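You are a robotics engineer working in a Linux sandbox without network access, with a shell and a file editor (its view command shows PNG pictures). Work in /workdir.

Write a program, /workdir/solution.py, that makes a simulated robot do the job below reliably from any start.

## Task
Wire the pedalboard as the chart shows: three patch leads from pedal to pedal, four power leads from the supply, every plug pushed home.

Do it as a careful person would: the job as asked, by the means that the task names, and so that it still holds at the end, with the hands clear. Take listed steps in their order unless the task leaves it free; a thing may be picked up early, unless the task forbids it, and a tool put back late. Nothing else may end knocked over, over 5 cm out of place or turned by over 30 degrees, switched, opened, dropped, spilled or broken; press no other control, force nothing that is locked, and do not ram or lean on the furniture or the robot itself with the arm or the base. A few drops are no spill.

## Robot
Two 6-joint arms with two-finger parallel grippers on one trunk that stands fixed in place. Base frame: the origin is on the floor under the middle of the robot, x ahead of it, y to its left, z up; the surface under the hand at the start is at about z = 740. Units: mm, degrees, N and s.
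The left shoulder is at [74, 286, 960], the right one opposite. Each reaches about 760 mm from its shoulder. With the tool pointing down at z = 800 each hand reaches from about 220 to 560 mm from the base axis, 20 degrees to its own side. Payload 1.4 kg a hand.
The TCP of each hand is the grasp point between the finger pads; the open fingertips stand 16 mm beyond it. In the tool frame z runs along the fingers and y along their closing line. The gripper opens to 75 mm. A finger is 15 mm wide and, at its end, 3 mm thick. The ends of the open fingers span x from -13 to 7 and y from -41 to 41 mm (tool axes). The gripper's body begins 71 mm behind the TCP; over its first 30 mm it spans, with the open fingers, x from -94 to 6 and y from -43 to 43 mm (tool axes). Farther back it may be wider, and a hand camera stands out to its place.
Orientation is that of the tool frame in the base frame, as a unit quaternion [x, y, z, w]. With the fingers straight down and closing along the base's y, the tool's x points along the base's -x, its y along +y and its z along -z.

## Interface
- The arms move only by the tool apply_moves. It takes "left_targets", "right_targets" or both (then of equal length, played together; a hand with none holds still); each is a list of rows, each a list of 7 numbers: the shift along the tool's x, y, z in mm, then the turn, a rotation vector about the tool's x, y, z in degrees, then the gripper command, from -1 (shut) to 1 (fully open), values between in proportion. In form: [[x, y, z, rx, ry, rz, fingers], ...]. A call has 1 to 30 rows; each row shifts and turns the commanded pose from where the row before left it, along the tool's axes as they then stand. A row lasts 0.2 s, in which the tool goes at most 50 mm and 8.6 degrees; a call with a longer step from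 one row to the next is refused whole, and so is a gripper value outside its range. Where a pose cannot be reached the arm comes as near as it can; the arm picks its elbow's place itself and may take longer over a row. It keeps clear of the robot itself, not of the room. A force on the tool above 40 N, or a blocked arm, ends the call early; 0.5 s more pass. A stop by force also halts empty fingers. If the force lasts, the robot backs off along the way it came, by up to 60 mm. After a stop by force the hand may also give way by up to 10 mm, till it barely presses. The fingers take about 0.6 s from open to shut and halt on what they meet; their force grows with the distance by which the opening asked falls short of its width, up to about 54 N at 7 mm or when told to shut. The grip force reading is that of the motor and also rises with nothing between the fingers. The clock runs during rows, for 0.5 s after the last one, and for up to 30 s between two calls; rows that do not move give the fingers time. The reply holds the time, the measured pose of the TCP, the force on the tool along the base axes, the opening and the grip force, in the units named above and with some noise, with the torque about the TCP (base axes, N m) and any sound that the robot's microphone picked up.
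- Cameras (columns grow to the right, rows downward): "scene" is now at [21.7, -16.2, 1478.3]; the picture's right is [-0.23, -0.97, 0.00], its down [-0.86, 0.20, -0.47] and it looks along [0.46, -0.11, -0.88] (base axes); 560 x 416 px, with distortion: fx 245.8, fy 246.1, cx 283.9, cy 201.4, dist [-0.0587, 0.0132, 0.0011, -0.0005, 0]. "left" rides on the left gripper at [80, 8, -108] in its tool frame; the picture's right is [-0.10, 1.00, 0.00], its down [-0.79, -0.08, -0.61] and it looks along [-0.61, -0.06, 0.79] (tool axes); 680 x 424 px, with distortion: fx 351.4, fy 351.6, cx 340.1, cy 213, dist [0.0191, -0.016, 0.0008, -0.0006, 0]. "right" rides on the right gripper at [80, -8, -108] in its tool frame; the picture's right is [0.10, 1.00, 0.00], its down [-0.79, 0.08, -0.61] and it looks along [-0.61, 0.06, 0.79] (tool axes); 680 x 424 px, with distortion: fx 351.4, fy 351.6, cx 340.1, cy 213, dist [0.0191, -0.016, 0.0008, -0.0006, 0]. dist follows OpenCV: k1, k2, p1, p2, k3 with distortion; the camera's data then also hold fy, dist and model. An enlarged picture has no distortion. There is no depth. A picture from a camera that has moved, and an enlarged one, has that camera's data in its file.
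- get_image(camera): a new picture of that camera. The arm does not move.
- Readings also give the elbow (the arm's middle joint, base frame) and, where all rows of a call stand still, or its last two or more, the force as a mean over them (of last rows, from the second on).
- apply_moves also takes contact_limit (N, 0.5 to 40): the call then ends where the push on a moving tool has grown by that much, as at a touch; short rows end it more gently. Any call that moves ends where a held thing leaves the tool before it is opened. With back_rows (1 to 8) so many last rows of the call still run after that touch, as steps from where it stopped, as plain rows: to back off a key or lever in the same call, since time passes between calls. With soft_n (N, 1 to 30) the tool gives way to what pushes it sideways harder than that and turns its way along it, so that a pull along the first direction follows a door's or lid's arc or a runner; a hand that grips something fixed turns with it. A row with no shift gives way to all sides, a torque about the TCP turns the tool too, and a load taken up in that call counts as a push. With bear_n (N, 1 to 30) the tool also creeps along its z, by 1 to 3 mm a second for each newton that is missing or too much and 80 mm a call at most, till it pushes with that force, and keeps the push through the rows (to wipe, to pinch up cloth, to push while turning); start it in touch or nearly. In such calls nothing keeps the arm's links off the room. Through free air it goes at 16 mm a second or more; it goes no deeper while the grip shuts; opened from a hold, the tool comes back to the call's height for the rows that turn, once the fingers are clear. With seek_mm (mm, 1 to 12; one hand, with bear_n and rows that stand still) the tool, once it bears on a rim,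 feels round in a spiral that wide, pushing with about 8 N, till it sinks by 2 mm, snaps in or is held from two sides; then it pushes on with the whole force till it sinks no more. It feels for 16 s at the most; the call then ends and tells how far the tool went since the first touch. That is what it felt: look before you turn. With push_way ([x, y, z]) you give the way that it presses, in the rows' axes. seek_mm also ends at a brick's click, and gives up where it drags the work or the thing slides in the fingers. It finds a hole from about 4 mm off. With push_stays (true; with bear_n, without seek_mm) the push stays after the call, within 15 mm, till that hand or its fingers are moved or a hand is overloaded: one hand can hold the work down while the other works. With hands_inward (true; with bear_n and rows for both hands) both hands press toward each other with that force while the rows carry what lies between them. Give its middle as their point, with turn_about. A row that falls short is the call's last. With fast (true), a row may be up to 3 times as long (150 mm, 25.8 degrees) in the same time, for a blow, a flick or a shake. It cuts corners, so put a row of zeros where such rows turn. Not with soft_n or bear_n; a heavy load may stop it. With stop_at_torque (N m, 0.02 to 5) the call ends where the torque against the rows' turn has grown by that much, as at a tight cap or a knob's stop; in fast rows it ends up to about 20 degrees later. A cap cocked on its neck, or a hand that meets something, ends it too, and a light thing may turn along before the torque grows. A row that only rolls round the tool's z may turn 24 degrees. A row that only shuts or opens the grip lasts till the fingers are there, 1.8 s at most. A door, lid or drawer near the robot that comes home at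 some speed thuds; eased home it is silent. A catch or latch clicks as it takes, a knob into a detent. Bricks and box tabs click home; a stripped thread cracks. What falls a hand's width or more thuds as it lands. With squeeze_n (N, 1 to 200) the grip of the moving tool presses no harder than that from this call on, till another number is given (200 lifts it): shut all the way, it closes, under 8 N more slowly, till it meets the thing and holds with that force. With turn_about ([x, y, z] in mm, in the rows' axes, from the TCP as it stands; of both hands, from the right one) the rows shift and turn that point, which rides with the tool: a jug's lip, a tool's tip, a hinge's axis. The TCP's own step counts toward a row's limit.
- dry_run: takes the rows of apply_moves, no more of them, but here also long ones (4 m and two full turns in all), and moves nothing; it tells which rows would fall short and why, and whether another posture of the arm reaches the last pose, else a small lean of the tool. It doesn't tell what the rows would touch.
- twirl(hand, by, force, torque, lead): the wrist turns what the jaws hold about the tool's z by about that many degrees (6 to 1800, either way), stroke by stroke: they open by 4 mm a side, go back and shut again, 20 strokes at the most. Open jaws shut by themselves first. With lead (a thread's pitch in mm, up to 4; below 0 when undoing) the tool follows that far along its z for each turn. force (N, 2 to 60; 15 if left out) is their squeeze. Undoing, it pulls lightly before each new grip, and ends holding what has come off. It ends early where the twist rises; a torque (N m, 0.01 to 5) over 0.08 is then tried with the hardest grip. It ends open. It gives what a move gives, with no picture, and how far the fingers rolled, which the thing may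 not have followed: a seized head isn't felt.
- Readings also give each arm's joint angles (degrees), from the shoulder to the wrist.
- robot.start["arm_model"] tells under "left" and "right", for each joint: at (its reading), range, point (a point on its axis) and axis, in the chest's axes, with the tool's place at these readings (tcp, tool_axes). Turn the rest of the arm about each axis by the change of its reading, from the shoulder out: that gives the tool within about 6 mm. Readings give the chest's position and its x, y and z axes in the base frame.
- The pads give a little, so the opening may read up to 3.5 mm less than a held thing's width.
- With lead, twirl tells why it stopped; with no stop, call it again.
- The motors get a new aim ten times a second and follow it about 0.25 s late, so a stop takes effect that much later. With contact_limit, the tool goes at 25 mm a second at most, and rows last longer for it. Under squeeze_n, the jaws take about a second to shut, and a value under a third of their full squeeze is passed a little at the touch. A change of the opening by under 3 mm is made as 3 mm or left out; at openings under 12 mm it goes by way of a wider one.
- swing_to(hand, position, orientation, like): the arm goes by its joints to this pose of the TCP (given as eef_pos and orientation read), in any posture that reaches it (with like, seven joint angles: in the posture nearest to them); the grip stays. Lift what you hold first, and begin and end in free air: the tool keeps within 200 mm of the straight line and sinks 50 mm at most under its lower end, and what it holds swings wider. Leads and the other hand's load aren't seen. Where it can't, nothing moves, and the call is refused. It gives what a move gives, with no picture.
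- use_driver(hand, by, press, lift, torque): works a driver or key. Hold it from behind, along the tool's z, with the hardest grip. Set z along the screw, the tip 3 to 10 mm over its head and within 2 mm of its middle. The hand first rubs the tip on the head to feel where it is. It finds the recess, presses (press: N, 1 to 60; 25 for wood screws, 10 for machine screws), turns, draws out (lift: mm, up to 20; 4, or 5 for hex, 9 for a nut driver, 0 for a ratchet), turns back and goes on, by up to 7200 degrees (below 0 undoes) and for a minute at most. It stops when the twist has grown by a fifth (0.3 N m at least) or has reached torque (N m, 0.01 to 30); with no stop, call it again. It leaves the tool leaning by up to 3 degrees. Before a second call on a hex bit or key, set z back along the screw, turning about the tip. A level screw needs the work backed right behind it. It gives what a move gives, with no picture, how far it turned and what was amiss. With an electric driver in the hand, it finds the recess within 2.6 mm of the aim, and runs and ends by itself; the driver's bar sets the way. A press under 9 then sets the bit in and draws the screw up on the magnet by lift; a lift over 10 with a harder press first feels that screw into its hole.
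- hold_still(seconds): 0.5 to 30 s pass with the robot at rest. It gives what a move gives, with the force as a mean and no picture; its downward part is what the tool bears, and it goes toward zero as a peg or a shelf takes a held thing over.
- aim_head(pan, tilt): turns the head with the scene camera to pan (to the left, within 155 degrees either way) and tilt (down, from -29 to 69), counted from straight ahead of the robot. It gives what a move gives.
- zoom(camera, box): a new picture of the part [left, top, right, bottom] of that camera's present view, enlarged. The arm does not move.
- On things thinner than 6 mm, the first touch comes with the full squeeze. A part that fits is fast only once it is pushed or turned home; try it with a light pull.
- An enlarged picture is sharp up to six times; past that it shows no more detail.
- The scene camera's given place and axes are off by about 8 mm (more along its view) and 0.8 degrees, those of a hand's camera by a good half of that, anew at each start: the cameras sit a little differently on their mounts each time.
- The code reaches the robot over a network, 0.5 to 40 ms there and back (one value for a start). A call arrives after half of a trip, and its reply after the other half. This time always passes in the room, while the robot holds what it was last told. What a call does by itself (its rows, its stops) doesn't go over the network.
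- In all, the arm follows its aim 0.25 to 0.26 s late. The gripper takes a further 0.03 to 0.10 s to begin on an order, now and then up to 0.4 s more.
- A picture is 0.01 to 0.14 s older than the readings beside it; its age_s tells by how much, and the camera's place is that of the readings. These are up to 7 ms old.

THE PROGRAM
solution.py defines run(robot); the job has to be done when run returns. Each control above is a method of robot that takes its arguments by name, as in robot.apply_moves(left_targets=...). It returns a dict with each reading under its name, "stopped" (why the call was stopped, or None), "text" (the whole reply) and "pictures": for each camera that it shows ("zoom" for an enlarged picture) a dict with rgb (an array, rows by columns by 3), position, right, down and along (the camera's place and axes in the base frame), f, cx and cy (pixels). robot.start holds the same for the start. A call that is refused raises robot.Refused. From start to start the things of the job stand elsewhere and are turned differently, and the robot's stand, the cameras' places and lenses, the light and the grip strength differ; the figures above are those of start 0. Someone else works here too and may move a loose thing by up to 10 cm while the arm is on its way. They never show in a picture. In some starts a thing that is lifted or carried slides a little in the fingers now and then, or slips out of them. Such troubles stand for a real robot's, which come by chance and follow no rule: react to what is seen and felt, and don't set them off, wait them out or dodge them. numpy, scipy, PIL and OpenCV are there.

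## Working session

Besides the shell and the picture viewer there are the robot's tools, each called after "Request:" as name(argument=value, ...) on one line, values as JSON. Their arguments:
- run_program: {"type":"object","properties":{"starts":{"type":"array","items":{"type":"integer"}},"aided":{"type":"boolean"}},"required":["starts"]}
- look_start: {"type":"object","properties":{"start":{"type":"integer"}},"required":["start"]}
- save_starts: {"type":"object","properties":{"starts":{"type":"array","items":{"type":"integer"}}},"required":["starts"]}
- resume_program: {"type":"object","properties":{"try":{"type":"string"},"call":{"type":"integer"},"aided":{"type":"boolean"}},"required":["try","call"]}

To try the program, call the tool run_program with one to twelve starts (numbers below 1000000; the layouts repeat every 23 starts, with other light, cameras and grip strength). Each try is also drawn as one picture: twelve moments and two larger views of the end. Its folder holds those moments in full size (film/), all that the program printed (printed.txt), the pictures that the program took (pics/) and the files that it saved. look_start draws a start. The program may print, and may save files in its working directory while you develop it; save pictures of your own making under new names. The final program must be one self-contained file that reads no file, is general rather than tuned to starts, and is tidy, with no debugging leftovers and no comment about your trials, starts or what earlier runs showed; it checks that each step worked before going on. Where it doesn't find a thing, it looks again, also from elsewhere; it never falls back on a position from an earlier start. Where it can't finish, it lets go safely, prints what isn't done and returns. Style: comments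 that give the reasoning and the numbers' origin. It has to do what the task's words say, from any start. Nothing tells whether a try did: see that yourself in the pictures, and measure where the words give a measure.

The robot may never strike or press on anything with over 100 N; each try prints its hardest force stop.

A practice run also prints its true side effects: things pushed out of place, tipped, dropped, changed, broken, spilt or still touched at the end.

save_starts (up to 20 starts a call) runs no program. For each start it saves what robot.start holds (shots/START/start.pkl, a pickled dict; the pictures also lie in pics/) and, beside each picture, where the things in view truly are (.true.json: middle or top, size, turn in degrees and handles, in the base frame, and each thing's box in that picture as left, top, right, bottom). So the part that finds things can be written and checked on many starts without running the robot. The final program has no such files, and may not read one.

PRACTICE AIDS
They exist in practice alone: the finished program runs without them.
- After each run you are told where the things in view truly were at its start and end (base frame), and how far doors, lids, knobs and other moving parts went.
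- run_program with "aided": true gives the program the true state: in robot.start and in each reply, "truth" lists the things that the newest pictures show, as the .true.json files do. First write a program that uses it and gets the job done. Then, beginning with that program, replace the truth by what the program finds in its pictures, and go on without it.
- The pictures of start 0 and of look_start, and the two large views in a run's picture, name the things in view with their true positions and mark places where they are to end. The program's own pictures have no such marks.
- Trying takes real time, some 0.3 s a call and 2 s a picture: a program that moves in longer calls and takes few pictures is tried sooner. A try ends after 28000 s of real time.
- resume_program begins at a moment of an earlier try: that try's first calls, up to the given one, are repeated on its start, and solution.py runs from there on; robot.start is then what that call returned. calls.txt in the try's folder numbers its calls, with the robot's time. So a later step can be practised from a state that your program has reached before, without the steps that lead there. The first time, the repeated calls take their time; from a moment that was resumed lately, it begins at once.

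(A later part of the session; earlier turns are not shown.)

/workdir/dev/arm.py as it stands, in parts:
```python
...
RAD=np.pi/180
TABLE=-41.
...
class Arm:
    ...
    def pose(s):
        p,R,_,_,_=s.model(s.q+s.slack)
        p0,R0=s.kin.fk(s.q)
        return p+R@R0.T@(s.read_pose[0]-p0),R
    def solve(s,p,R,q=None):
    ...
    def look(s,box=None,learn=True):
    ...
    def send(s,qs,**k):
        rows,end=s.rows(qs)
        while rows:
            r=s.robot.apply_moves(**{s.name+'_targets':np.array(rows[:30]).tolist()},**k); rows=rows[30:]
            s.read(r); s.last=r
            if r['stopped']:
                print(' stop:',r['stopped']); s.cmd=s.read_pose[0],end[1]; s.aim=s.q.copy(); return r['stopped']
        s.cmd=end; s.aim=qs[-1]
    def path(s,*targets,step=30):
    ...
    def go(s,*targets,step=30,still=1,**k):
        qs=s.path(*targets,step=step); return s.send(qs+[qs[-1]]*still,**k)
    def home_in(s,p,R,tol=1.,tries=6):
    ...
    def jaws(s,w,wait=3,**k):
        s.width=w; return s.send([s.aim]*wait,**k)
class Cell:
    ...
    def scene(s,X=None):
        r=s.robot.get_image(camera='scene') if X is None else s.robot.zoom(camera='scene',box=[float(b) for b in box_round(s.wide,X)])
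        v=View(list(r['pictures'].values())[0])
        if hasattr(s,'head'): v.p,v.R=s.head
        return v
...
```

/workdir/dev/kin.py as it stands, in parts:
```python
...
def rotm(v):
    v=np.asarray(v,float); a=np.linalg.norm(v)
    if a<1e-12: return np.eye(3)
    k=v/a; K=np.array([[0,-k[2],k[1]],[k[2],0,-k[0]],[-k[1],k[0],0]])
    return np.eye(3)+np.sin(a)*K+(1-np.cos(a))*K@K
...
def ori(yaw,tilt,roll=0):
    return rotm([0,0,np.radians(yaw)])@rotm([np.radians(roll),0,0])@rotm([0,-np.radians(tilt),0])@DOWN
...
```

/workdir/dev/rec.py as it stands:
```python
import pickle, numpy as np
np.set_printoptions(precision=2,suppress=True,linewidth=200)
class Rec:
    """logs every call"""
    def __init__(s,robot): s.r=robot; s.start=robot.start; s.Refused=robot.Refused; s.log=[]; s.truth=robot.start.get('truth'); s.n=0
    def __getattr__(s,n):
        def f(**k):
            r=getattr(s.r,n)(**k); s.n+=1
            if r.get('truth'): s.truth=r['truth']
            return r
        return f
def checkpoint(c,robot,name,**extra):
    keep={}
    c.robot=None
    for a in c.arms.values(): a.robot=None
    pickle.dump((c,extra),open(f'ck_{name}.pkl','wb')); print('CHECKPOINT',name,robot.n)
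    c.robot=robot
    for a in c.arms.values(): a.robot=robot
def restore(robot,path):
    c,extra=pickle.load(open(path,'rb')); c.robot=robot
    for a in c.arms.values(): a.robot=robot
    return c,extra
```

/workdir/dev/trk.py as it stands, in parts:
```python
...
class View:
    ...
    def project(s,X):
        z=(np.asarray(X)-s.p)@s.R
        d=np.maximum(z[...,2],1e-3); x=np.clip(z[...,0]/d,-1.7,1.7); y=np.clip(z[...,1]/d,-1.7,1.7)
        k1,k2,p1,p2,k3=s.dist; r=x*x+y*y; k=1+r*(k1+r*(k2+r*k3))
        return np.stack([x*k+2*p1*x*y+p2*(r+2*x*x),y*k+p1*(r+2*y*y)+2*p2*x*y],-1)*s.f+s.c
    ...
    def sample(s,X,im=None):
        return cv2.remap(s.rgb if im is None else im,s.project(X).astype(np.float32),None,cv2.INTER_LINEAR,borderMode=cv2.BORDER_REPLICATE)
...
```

View /workdir/dev/m1.png

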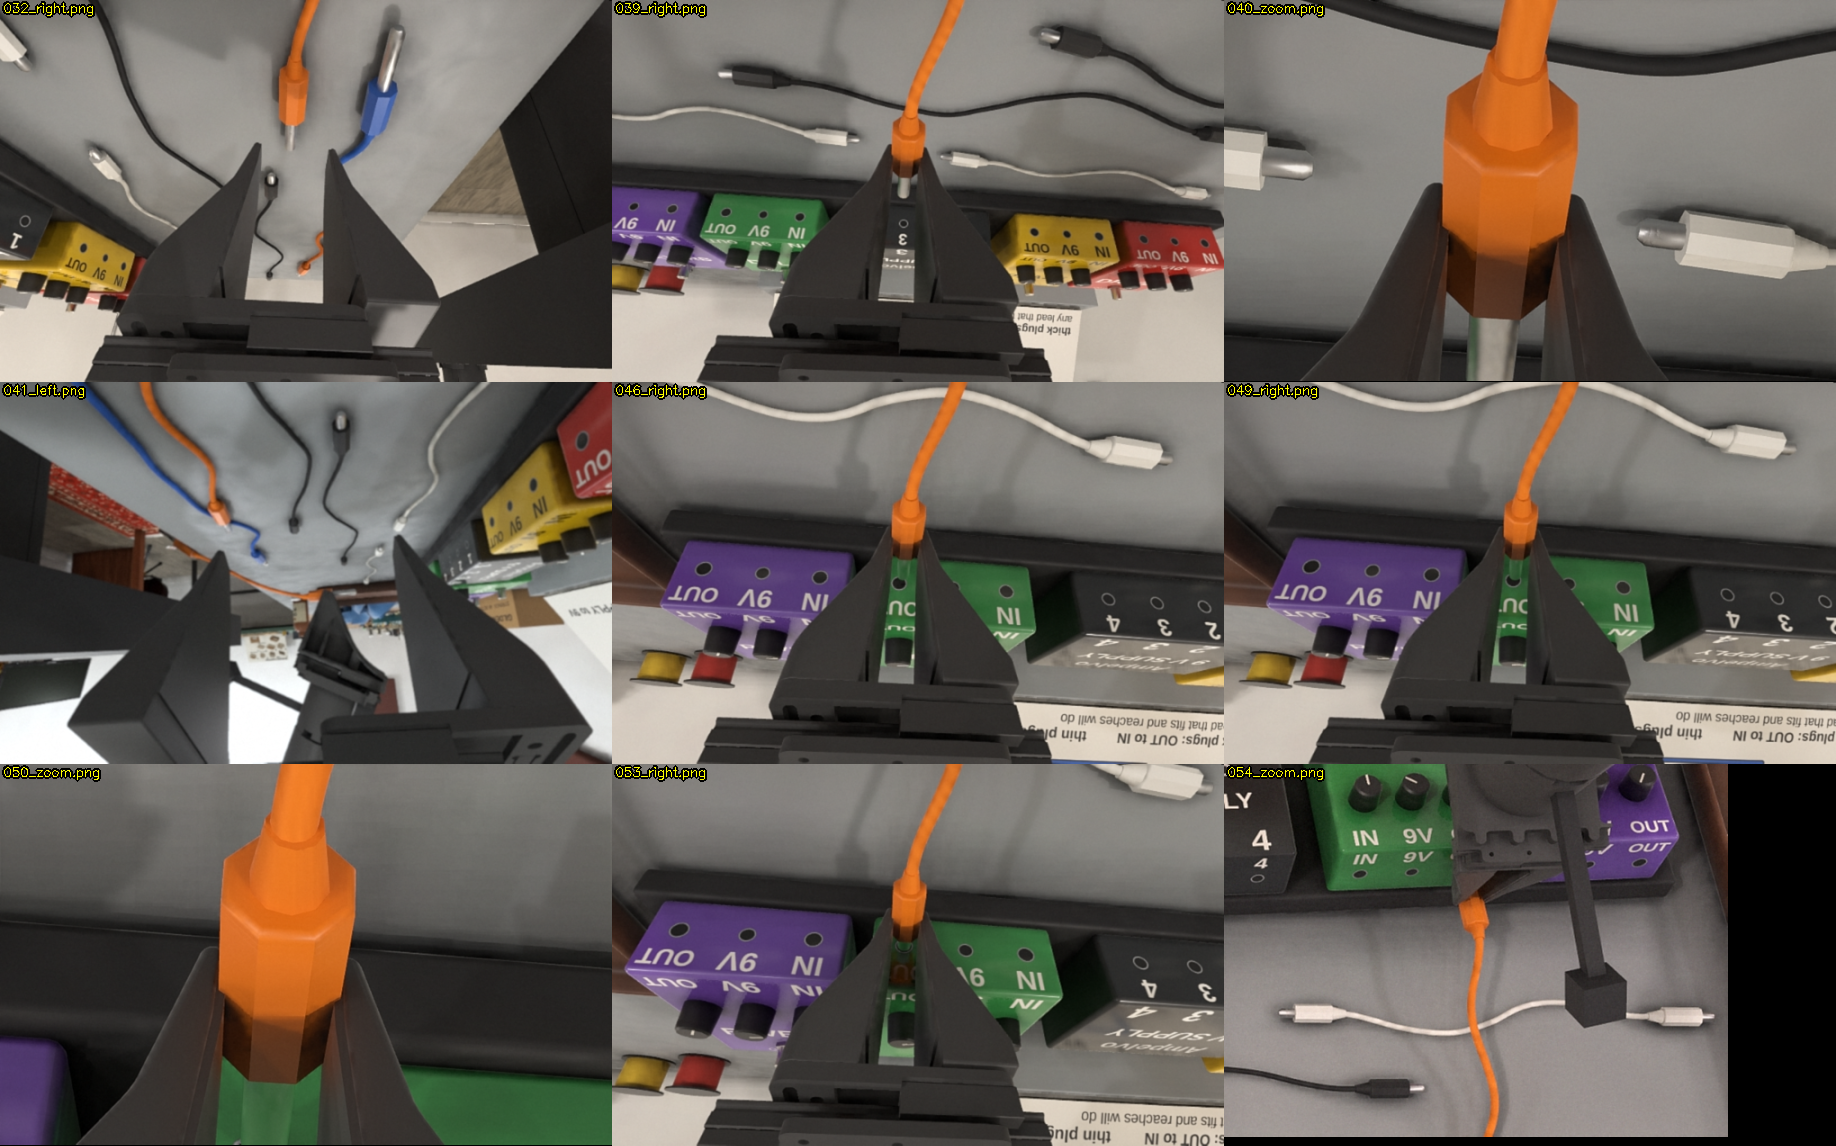

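```bash
cd /workdir; python3 - <<'E'
import sys,pickle; sys.path.insert(0,'/workdir/dev')
from arm import *
z,(p,R),za=pickle.load(open('runs/009_start0/side.pkl','rb'))
S=8
x,h=np.meshgrid(np.arange(-50,70,1/S),np.arange(70,-30,-1/S))
im=z.sample(np.dstack([x,0*x+3,h])+p)[...,::-1].copy()
im=np.uint8(255*(im/255.)**0.6)
for a in range(-50,70,10):
    cv2.line(im,((a+50)*S,0),((a+50)*S,800),(0,160,160)); cv2.putText(im,str(a),((a+50)*S+2,12),0,.45,(0,0,255))
for a in range(-30,70,10):
    cv2.line(im,(0,(70-a)*S),(960,(70-a)*S),(0,160,160)); cv2.putText(im,str(a),(2,(70-a)*S-2),0,.45,(0,0,255))
for c in ([7,0,16],[-13,0,16],[-94,0,-71],[6,0,-71]):
    w=R@c; cv2.circle(im,(int((w[0]+50)*S),int((70-w[2])*S)),4,(255,0,255),-1)
cv2.imwrite('dev/m1.png',im); print(p,z.p)
E
```

```text
[-151.31974252  -20.99598475   39.82719138] [-113.03259586  364.24857449   83.29222027]
```

View /workdir/dev/m1.png

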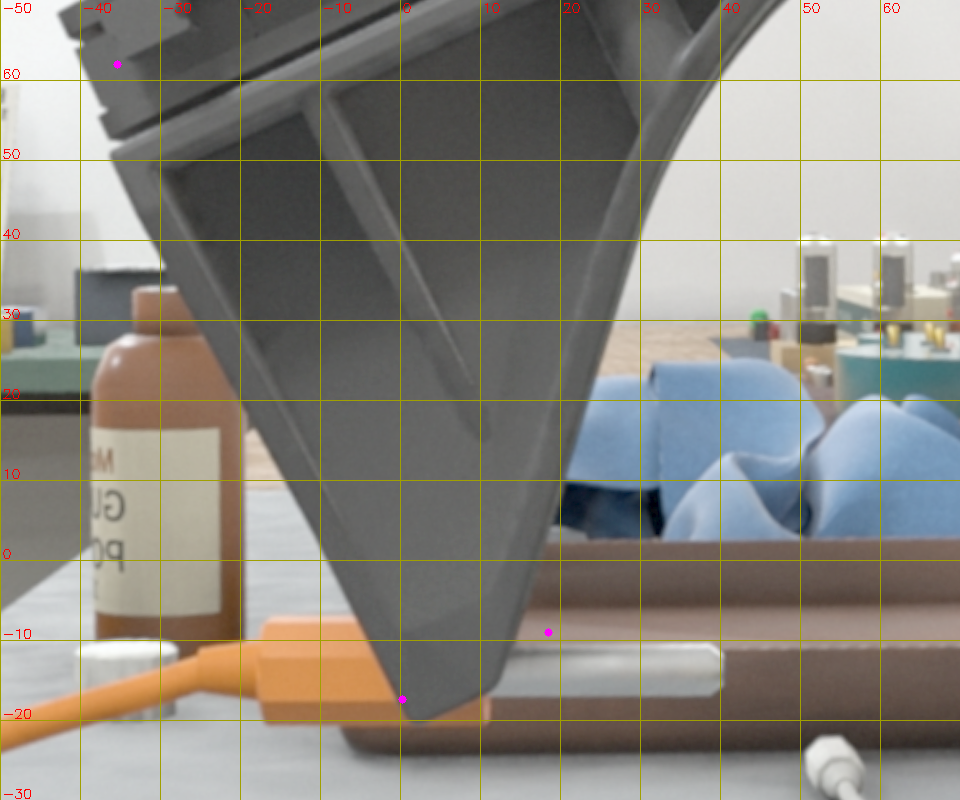

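```bash
cd /workdir; cat > solution.py <<'E'
import sys; sys.path.insert(0,'/workdir/dev')
from arm import *
from rec import *
def tb(P):
    o,B=np.array([514.5,-115.2,781]),rotm([0,0,2.95*RAD]); return (np.array(P)-o)@B
def say(r): return [l for l in r['text'].split('\n') if not l.startswith(('left','right','t:','chest','head'))]
def run(robot):
    robot=Rec(robot); c,_=restore(robot,'/workdir/runs/009_start0/ck_cal.pkl'); robot.n=23
    a=c.arms['right']; l=c.arms['left']
    def show(name='white'):
        print('   T',robot.n,[(t['name'][-4:],tb(t['centre']).round(1).tolist(),t.get('tilt')) for t in robot.truth if name in t['name'] and t['centre'][1]<-80 and 'plug' in t['name']])
    P=tb([442,-192,745]); Q=tb([440,-410,745]); d=(P-Q)/np.linalg.norm(P-Q); yaw=np.degrees(np.arctan2(d[1],d[0]))
    F=P+d*10.5
    R=ori(yaw,30); T=F-d*20.5; T[2]=TABLE+18.5
    a.width=24; a.go((T+[0,0,120],R),(T+[0,0,40],R),still=2); v=a.look(); uv=v.project(P); a.look([uv[0]-85,uv[1]-53,uv[0]+85,uv[1]+53],learn=False)
    a.go((T+[0,0,6],R)); a.home_in(T,R); a.look([270,130,390,205],learn=False)
    a.jaws(0,5); p,R=a.pose(); print('grip',a.opening,a.grip,p-T,a.force); a.look([270,130,390,205],learn=False)
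    tip=R.T@(F+d*9.5-p); print('tip',tip); tip[1]=0
    a.go((T+[0,0,50],R)); a.go(([-90,-60,30],R),([-70,-15,30],ori(0,30)),still=2); va=a.look(); za=a.look([270,130,390,205],learn=False); show()
    v=l.look(); uv=v.project(a.pose()[0]+[10,0,0]); z=l.look([uv[0]-57,uv[1]-35,uv[0]+57,uv[1]+35],learn=False)
    pickle.dump((z,a.pose(),za),open('side.pkl','wb'))
    S=np.array([0,-15,0.]); R=ori(0,30)
    a.go((S-R@tip+[-6,0,0],R)); a.look(); a.home_in(S-R@tip+[-4,0,0],R); v=a.look(); a.look([270,130,390,205],learn=False); show()
    checkpoint(c,robot,'pre',tip=tip)
    def where():
        p,R=a.pose(); return (p+R@tip).round(1),a.force
    for off in ([0,3],[0,-3],[3,0],[0,2],[0,-2],[2,0],[-2,0],[0,0]):
        T=S-R@tip+[0,*off]
        a.home_in(T+[-3,0,0],R,tol=.7)
        print('off',off,where())
        for k in range(1,5):
            a.send([a.aim+(a.solve(T+[3,0,0],R,a.q)[0]-a.solve(T,R,a.q)[0])]); print('    ',where(),say(a.last))
            if where()[0][0]>3: break
        if where()[0][0]>3: break
        a.go((T+[-6,0,0],R))
    for k in range(14):
        a.send([a.aim+(a.solve(T+[3,0,0],R,a.q)[0]-a.solve(T,R,a.q)[0])]); print('    ',where(),say(a.last))
        if a.force[0]<-30: break
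    a.look(); a.look([270,130,390,205],learn=False); show()
    v=l.look(); uv=v.project(a.pose()[0]+[10,0,0]); z=l.look([uv[0]-57,uv[1]-35,uv[0]+57,uv[1]+35],learn=False)
    c.scene(np.array([[-250,-300,-41],[-250,30,-41],[50,-300,30],[50,30,30]]))
E
```

```text
(no output)
```

Request:
resume_program(try="runs/009_start0", call=23, aided=true)

```text
start 0: the program ran to its end; ended at 150 s after 126 calls; force stops 0; side effects: pb power b a is still touched; picture: runs/010_start0/film.png
truly, at the start (base frame, mm): orange patch lead middle [298.0, 83.0, 743.0]; orange patch plug middle [319.0, 184.0, 746.0], turned -54.0 degrees; orange patch plug middle [281.0, -19.0, 747.0], turned 136.0 degrees; orange patch lead middle [313.0, -253.0, 743.0]; orange patch plug middle [321.0, -151.0, 746.0], turned -164.0 degrees; orange patch plug middle [305.0, -356.0, 746.0], turned -164.0 degrees; blue patch lead middle [276.0, 11.0, 743.0]; blue patch plug middle [274.0, 193.0, 746.0], turned 168.0 degrees; blue patch plug middle [278.0, -166.0, 746.0], turned -165.0 degrees; black power lead middle [356.0, 87.0, 742.0]; black power plug middle [372.0, 238.0, 745.0], turned -176.0 degrees; black power plug middle [340.0, -64.0, 745.0], turned -176.0 degrees; white power lead middle [441.0, -301.0, 742.0]; white power plug middle [442.0, -192.0, 745.0], turned -167.0 degrees; white power plug middle [440.0, -410.0, 745.0], turned -169.0 degrees; white power lead middle [459.0, 19.0, 742.0]
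truly, at the end (base frame, mm): orange patch lead middle [298.0, 83.0, 743.0]; orange patch plug middle [319.0, 184.0, 746.0], turned -54.0 degrees; orange patch plug middle [281.0, -19.0, 747.0], turned 136.0 degrees; orange patch lead middle [313.0, -253.0, 743.0]; orange patch plug middle [321.0, -151.0, 746.0], turned -164.0 degrees; orange patch plug middle [305.0, -356.0, 746.0], turned -164.0 degrees; blue patch lead middle [276.0, 11.0, 743.0]; blue patch plug middle [274.0, 193.0, 746.0], turned 168.0 degrees; blue patch plug middle [278.0, -166.0, 746.0], turned -165.0 degrees; black power lead middle [356.0, 87.0, 742.0]; black power plug middle [372.0, 238.0, 745.0], turned -176.0 degrees; black power plug middle [340.0, -64.0, 745.0], turned -176.0 degrees; white power lead middle [422.0, -183.0, 768.0]; white power plug middle [495.0, -131.0, 785.0], turned -168.0 degrees; white power plug middle [397.0, -283.0, 746.0], turned -168.0 degrees; white power lead middle [459.0, 19.0, 742.0]
[-1. ,  0.1,  0.9])) []
     (array([  0.5, -15.3,  -0.8]), array([-5. , -2.4,  1.9])) []
     (array([  0.9, -15.1,  -0.6]), array([-3.5, -1.3,  0.9])) []
     (array([  2.3, -15.5,  -0.6]), array([-4. , -1.5,  1.5])) []
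 home 5 [-0.7 -1.3 -1. ]
off [2, 0] (array([ -3.8, -14.4,  -1.1]), array([-0.1, -0.5,  0.4]))
     (array([ -0.6, -12.5,   1.8]), array([-2. ,  0. ,  0.9])) []
     (array([  0.3, -12.5,  -0.1]), array([-2.4, -1.4,  1. ])) []
     (array([  0.2, -12.6,  -1.6]), array([-2.8, -0.7, -0.2])) []
     (array([  0.4, -13. ,  -1.8]), array([-2.4, -0.9,  0.9])) []
 home 5 [-1.1  0.1 -1.5]
off [-2, 0] (array([ -4.1, -16.8,  -1.5]), array([ 0.1, -0.7, -0.1]))
     (array([ -1.6, -16.6,  -0.1]), array([-2.4,  0.5,  0.5])) []
     (array([  0.3, -15.7,  -0.5]), array([-5.7, -2. ,  1.1])) []
     (array([  0.7, -15.9,  -0.3]), array([-2.9, -0.9,  0.4])) []
     (array([  1.5, -16. ,  -0.4]), array([-4.1,  0.1,  0.9])) []
 home 5 [-0.2 -0.5 -0.3]
off [0, 0] (array([ -3.3, -15.4,  -0.3]), array([-0.6, -0.9,  0.6]))
     (array([ -0.5, -14.6,   0.1]), array([-4.5, -2.2,  0.2])) []
     (array([  0.3, -15.4,  -0.4]), array([-1.8, -1.8,  1. ])) []
     (array([  1.1, -15.6,  -0.5]), array([-3.6, -1.1,  1.6])) []
     (array([  1.9, -15.7,  -0.4]), array([-4.1, -2. ,  1.7])) []
     (array([  1. , -15.7,  -0.5]), array([-1.2, -0.4, -2. ])) []
     (array([  1.1, -15.4,  -0.1]), array([-2.1, -0.7, -0.7])) []
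     (array([  1.3, -15.1,  -0.1]), array([-2.5, -0.5,  0.1])) []
     (array([  1.6, -15.7,  -0.7]), array([-4.9, -1.8,  1.2])) []
     (array([  1.8, -15.7,  -0.5]), array([-2.8, -1.5,  1.4])) []
     (array([  2.3, -15.7,  -0.5]), array([-5.8, -2. ,  1.6])) []
     (array([  2.9, -15.9,  -0.6]), array([-6.4, -1.6,  2.4])) []
     (array([  3.2, -15.9,  -0.6]), array([-6.3, -1.6,  4.5])) []
     (array([  3.5, -16. ,  -0.7]), array([-5. , -0.8,  4.3])) []
     (array([  3.7, -16.1,  -0.8]), array([-8.4, -1. ,  6.3])) []
     (array([  3.9, -16.2,  -0.9]), array([-8.1, -0.7,  4.5])) []
     (array([  4.1, -16.1,  -1.1]), array([-8.8, -1.9,  7. ])) []
     (array([  4.2, -16.2,  -0.8]), array([-8.8, -1.6,  8.3])) []
     (array([  4.4, -16.3,  -1. ]), array([-11. ,  -1.9,   8.5])) []
 look right 19 inn [-1.2  0.   0.5] [-0.01  0.02  0.19] res [-0.9 -0.   0.4] [-0.01  0.01  0.17]
   T 146 [('plug', [-20.3, -14.8, 4.0], 79), ('plug', [-126.0, -161.5, -35.0], 87)]
 look left 8 inn [-0.1  0.3  0.2] [-0.07 -0.    0.05] res [-0.1  0.2  0.2] [-0.03  0.01  0.04]
```

```bash
cd /workdir; ls; ls dev runs; wc -l dev/*.py solution.py; cat solution.py
```

```text
dev
pics
runs
shots
solution.py
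start0
dev:
__pycache__
arm.py
ba1.pkl
ba1.py
cal1.pkl
cal1.py
cal2.pkl
cal2.py
cal3.py
cal4.py
frame.pkl
kin.py
lab.py
lib.py
m1.png
mont.py
ortho.py
rec.py
t1.py
trk.py

runs:
002_start1
004_start0
005_start0
006_start0
006_start12
006_start2
006_start21
006_start23
006_start7
007_start0
008_start0
009_start0
010_start0
  138 dev/arm.py
  105 dev/ba1.py
   21 dev/cal1.py
   23 dev/cal2.py
   48 dev/cal3.py
   54 dev/cal4.py
   43 dev/kin.py
   22 dev/lab.py
   33 dev/lib.py
   19 dev/mont.py
   39 dev/ortho.py
   22 dev/rec.py
   11 dev/t1.py
  108 dev/trk.py
   41 solution.py
  727 total
import sys; sys.path.insert(0,'/workdir/dev')
from arm import *
from rec import *
def tb(P):
    o,B=np.array([514.5,-115.2,781]),rotm([0,0,2.95*RAD]); return (np.array(P)-o)@B
def say(r): return [l for l in r['text'].split('\n') if not l.startswith(('left','right','t:','chest','head'))]
def run(robot):
    robot=Rec(robot); c,_=restore(robot,'/workdir/runs/009_start0/ck_cal.pkl'); robot.n=23
    a=c.arms['right']; l=c.arms['left']
    def show(name='white'):
        print('   T',robot.n,[(t['name'][-4:],tb(t['centre']).round(1).tolist(),t.get('tilt')) for t in robot.truth if name in t['name'] and t['centre'][1]<-80 and 'plug' in t['name']])
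    P=tb([442,-192,745]); Q=tb([440,-410,745]); d=(P-Q)/np.linalg.norm(P-Q); yaw=np.degrees(np.arctan2(d[1],d[0]))
    F=P+d*10.5
    R=ori(yaw,30); T=F-d*20.5; T[2]=TABLE+18.5
    a.width=24; a.go((T+[0,0,120],R),(T+[0,0,40],R),still=2); v=a.look(); uv=v.project(P); a.look([uv[0]-85,uv[1]-53,uv[0]+85,uv[1]+53],learn=False)
    a.go((T+[0,0,6],R)); a.home_in(T,R); a.look([270,130,390,205],learn=False)
    a.jaws(0,5); p,R=a.pose(); print('grip',a.opening,a.grip,p-T,a.force); a.look([270,130,390,205],learn=False)
    tip=R.T@(F+d*9.5-p); print('tip',tip); tip[1]=0
    a.go((T+[0,0,50],R)); a.go(([-90,-60,30],R),([-70,-15,30],ori(0,30)),still=2); va=a.look(); za=a.look([270,130,390,205],learn=False); show()
    v=l.look(); uv=v.project(a.pose()[0]+[10,0,0]); z=l.look([uv[0]-57,uv[1]-35,uv[0]+57,uv[1]+35],learn=False)
    pickle.dump((z,a.pose(),za),open('side.pkl','wb'))
    S=np.array([0,-15,0.]); R=ori(0,30)
    a.go((S-R@tip+[-6,0,0],R)); a.look(); a.home_in(S-R@tip+[-4,0,0],R); v=a.look(); a.look([270,130,390,205],learn=False); show()
    checkpoint(c,robot,'pre',tip=tip)
    def where():
        p,R=a.pose(); return (p+R@tip).round(1),a.force
    for off in ([0,3],[0,-3],[3,0],[0,2],[0,-2],[2,0],[-2,0],[0,0]):
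        T=S-R@tip+[0,*off]
        a.home_in(T+[-3,0,0],R,tol=.7)
        print('off',off,where())
        for k in range(1,5):
            a.send([a.aim+(a.solve(T+[3,0,0],R,a.q)[0]-a.solve(T,R,a.q)[0])]); print('    ',where(),say(a.last))
            if where()[0][0]>3: break
        if where()[0][0]>3: break
        a.go((T+[-6,0,0],R))
    for k in range(14):
        a.send([a.aim+(a.solve(T+[3,0,0],R,a.q)[0]-a.solve(T,R,a.q)[0])]); print('    ',where(),say(a.last))
        if a.force[0]<-30: break
    a.look(); a.look([270,130,390,205],learn=False); show()
    v=l.look(); uv=v.project(a.pose()[0]+[10,0,0]); z=l.look([uv[0]-57,uv[1]-35,uv[0]+57,uv[1]+35],learn=False)
    c.scene(np.array([[-250,-300,-41],[-250,30,-41],[50,-300,30],[50,30,30]]))
```

```bash
cd /workdir; cat dev/kin.py dev/trk.py
```

```text
import numpy as np
from scipy.spatial.transform import Rotation as Rot
def rotm(v):
    v=np.asarray(v,float); a=np.linalg.norm(v)
    if a<1e-12: return np.eye(3)
    k=v/a; K=np.array([[0,-k[2],k[1]],[k[2],0,-k[0]],[-k[1],k[0],0]])
    return np.eye(3)+np.sin(a)*K+(1-np.cos(a))*K@K
def rotv(R): return Rot.from_matrix(R).as_rotvec()
DOWN=np.diag([-1.,1,-1])
def ori(yaw,tilt,roll=0):
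    return rotm([0,0,np.radians(yaw)])@rotm([np.radians(roll),0,0])@rotm([0,-np.radians(tilt),0])@DOWN
J=[0,1,3,4,5,6]
class Kin:
    def __init__(s,start,h):
        m=start['arm_model'][h]; C=np.array(start['chest axes']).T; c=np.array(start['chest position'])
        C=np.eye(3)
        s.at=np.array(m['at'])[J]; s.rng=np.array(m['range'])[J]
        s.pt=np.array(m['point'])[J]@C.T+c; s.ax=np.array(m['axis'])[J]@C.T; s.ax/=np.linalg.norm(s.ax,axis=1)[:,None]
        s.tcp=C@np.array(m['tcp'])+c; s.R=Rot.from_matrix(C@np.array(m['tool_axes']).T).as_matrix()
    def fk(s,q,full=False):
        R=np.eye(3); t=np.zeros(3); P=[];A=[]
        for i in range(6):
            P.append(R@s.pt[i]+t); A.append(R@s.ax[i])
            Q=rotm(s.ax[i]*np.radians(q[i]-s.at[i]))
            t=t+R@(s.pt[i]-Q@s.pt[i]); R=R@Q
        p=R@s.tcp+t
        if full: return p,R@s.R,np.array(P),np.array(A)
        return p,R@s.R
    def jac(s,q):
        p,R,P,A=s.fk(q,True)
        return p,R,np.vstack([np.cross(A,p-P).T,A.T])
    def ik(s,p,R,q0):
        q=np.array(q0,float)
        for it in range(60):
            a,B,Jm=s.jac(q)
            e=np.r_[p-a,200*rotv(R@B.T)]
            if np.linalg.norm(e)<0.05: break
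            Jm=Jm*np.array([1,1,1,200,200,200])[:,None]
            d=np.degrees(np.linalg.solve(Jm.T@Jm+25*np.eye(6),Jm.T@e))
            d*=min(1,20/np.abs(d).max())
            q=q+d; q[:3]=np.clip(q[:3],s.rng[:3,0],s.rng[:3,1])
        return q,np.linalg.norm(e)
    def margin(s,q): return np.minimum(q-s.rng[:,0],s.rng[:,1]-q).min()
import numpy as np, cv2
from kin import *
from PIL import Image, ImageDraw, ImageFont
EX,EY,EZ=np.eye(3)
class View:
    def __init__(s,pic):
        s.rgb=pic['rgb']; s.f=np.array([pic['f'],pic.get('fy',pic['f'])]); s.c=np.array([pic['cx'],pic['cy']])
        s.dist=np.array(pic.get('dist',np.zeros(5)),float)
        s.R=Rot.from_matrix(np.array([pic['right'],pic['down'],pic['along']]).T).as_matrix(); s.p=np.array(pic['position'],float)
        s.size=np.array(s.rgb.shape[1::-1])
    def project(s,X):
        z=(np.asarray(X)-s.p)@s.R
        d=np.maximum(z[...,2],1e-3); x=np.clip(z[...,0]/d,-1.7,1.7); y=np.clip(z[...,1]/d,-1.7,1.7)
        k1,k2,p1,p2,k3=s.dist; r=x*x+y*y; k=1+r*(k1+r*(k2+r*k3))
        return np.stack([x*k+2*p1*x*y+p2*(r+2*x*x),y*k+p1*(r+2*y*y)+2*p2*x*y],-1)*s.f+s.c
    def rays(s,px):
        K=np.array([[s.f[0],0,s.c[0]],[0,s.f[1],s.c[1]],[0,0,1]])
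        q=cv2.undistortPoints(np.asarray(px,float).reshape(-1,1,2),K,s.dist).reshape(-1,2)
        return np.c_[q,np.ones(len(q))]@s.R.T
    def inside(s,px,m=2): return ((px>m)&(px<s.size-1-m)).all(-1)
    def sample(s,X,im=None):
        return cv2.remap(s.rgb if im is None else im,s.project(X).astype(np.float32),None,cv2.INTER_LINEAR,borderMode=cv2.BORDER_REPLICATE)
PEDALS={'DRIVE':243.,'PHASE':137.,'DELAY':-137.,'REVERB':-243.}
TOP=23.05
S=3
def lettering(text,w,h):
    im=Image.new('L',(900,160)); d=ImageDraw.Draw(im); d.text((20,20),text,255,ImageFont.load_default(100),stroke_width=2)
    if text=='1':
        l,t,r,b=im.getbbox(); d.rectangle((l,b-11,r+16,b-1),255)
    g=cv2.resize(np.float32(im.crop(im.getbbox())),(round(w*S),round(h*S)),interpolation=cv2.INTER_AREA)
    return cv2.GaussianBlur(np.pad(g,2*S),(0,0),1.0)
def ring(r,face):
    d=np.hypot(*np.mgrid[-7*S:7*S+1,-7*S:7*S+1])/S
    return cv2.GaussianBlur(np.float32(np.where(d<r,0,np.where(d<r+.7,150,face))),(0,0),1.0)
def marks():
    out=[]
    ch={'DRIVE':([0,1,0],[1,0,0]),'PHASE':([-1,0,0],[1,0,0]),'DELAY':([1,0,0],[0,1,0]),'REVERB':([0,1,0],[0,0,1])}
    for n,y in PEDALS.items():
        ink,paint=ch[n]
        out.append((n,np.array([75.6,y+{'DRIVE':-.2,'PHASE':-.3,'DELAY':.6,'REVERB':-.1}[n],TOP]),EY,EX,lettering(n,67.5,{'DRIVE':15.8,'PHASE':14,'DELAY':14.8,'REVERB':11.7}[n]),ink))
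        for t,dy,w,h,r in(('IN',31,12.6,10,3.6),('9V',0,16.2,10,3.15),('OUT',-31,23.3,8.2,3.6)):
            out.append((n+t+'f',np.array([0,y+dy,14.75]),-EY,-EZ,lettering(t,w,h),ink))
            out.append((n+t+'t',np.array([9.1,y+dy,TOP]),-EY,-EX,lettering(t,w*(1 if t=='OUT' else 1.06),h*(1 if t=='OUT' else 1.06)),ink))
            out.append((n+t+'r',np.array([-.4,y+dy,0]),-EY,-EZ,ring(r,200),paint))
    g=[.3,.4,.3]
    for i in range(4):
        y=45-30*i
        out.append(('S%df'%(i+1),np.array([0,y,14.75]),-EY,-EZ,lettering(str(i+1),7.7 if i==3 else 6.9,10),g))
        out.append(('S%dt'%(i+1),np.array([10.6,y+.2,TOP]),-EY,-EX,lettering(str(i+1),11 if i==3 else 9.8,14.2),g))
        out.append(('S%dr'%(i+1),np.array([-.4,y,0]),-EY,-EZ,ring(3.15,15),g))
    out.append(('SUP',np.array([39.6,-.6,TOP]),-EY,-EX,lettering('9 V SUPPLY',88,11.2),g))
    return out
MARKS=marks()
def match(v,reach,least=0.62):
    out=[]
    for k,(n,o,a,b,T,ch) in enumerate(MARKS):
        ray=(o-v.p)/np.linalg.norm(o-v.p)
        if ray@np.cross(a,b)<0.2 or not v.inside(v.project(o),-reach): continue
        if reach>15 and n[-1]=='r': continue
        m=int(reach*S); h,w=T.shape
        i,j=np.mgrid[-m:h+m,-m:w+m]
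        X=o+((j-(w-1)/2)/S)[...,None]*a+((i-(h-1)/2)/S)[...,None]*b
        im=v.sample(X).astype(np.float32)@np.float32(ch)
        sc=cv2.matchTemplate(im,T,cv2.TM_CCOEFF_NORMED)
        y,x=np.unravel_index(sc.argmax(),sc.shape)
        if sc[y,x]<least or not(0<y<2*m and 0<x<2*m): continue
        if not v.inside(v.project(X[[y,y,y+h-1,y+h-1],[x,x+w-1,x,x+w-1]]),0).all(): continue
        sub=lambda l,c,r:0.5*(l-r)/min(l-2*c+r,-1e-9)
        P=o+(x-m+sub(*sc[y,x-1:x+2]))/S*a+(y-m+sub(*sc[y-1:y+2,x]))/S*b
        out.append((k,v.project(P),sc[y,x]))
    return out
def fit(v,X,px,p0,R0,sp,sr,start):
    """camera pose by robust GN; step = (shift, turn about camera)"""
    W0=np.diag([1/sp**2]*3+[1/np.radians(sr)**2]*3)
    for c in np.r_[np.geomspace(start,1,10),1,1]:
        uv=v.project(X); Jm=[]
        for e in np.eye(3): Jm.append((v.project(X-0.01*e)-uv)/0.01)
        for e in np.eye(3): Jm.append((v.project(X-1e-4*np.cross(e,X-v.p))-uv)/1e-4)
        Jm=np.stack(Jm,-1)
        sg=np.hypot(0.2,0.12*v.f[0]/((X-v.p)@v.R[:,2]))
        e=(px-uv)/sg[:,None]; Jm/=sg[:,None,None]; n=np.linalg.norm(e,axis=1)
        w=1/(1+(n/(2.5*c))**2)**2
        H=np.einsum('n,nia,nib->ab',w,Jm,Jm); g=np.einsum('n,nia,ni->a',w,Jm,e)
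        d=np.linalg.solve(H/c**2+W0,g/c**2+W0@np.r_[p0-v.p,rotv(R0@v.R.T)])
        v.p=v.p+d[:3]; v.R=rotm(d[3:])@v.R
    return H,n
def track(v,sp=8,sr=4,reaches=(32,10,3)):
    p0,R0=v.p.copy(),v.R.copy()
    for reach in reaches:
        m=match(v,reach)
        if len(m)<3: return None
        X=np.array([MARKS[k][1] for k,_,_ in m]); px=np.array([a[1] for a in m])
        H,n=fit(v,X,px,p0,R0,sp,sr,reach*2)
    return m,H,n
def find_board(v,z=804.):
    x,y=np.mgrid[250:900:4,-600:600:4]
    hsv=cv2.cvtColor(v.sample(np.dstack([x,y,0*x+z])),cv2.COLOR_RGB2HSV_FULL).astype(float)
    hue=hsv[...,0]*360/256
    best=(0,)
    paint=[cv2.blur(np.float32((np.abs((hue-h+180)%360-180)<w)&(hsv[...,1]>s)),(22,28)) for h,w,s in((0,14,110),(46,14,110),(132,35,70),(262,28,70))]
    for yaw in np.radians(np.arange(-40,41,1.)):
        t=sum(cv2.warpAffine(m,np.array([[1,0,-d*np.cos(yaw)/4],[0,1,d*np.sin(yaw)/4]]),m.shape[::-1]) for m,d in zip(paint,PEDALS.values()))
        i=np.unravel_index(t.argmax(),t.shape)
        if t[i]>best[0]: best=(t[i],np.array([x[i],y[i],z]),yaw)
    B=rotm([0,0,best[2]])
    return best[0],best[1]-B@[52,0,TOP],B
def box_round(v,X,pad=0):
    px=v.project(X); return [*np.maximum(px.min(0)-pad,0),*np.minimum(px.max(0)+pad,v.size)]
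```

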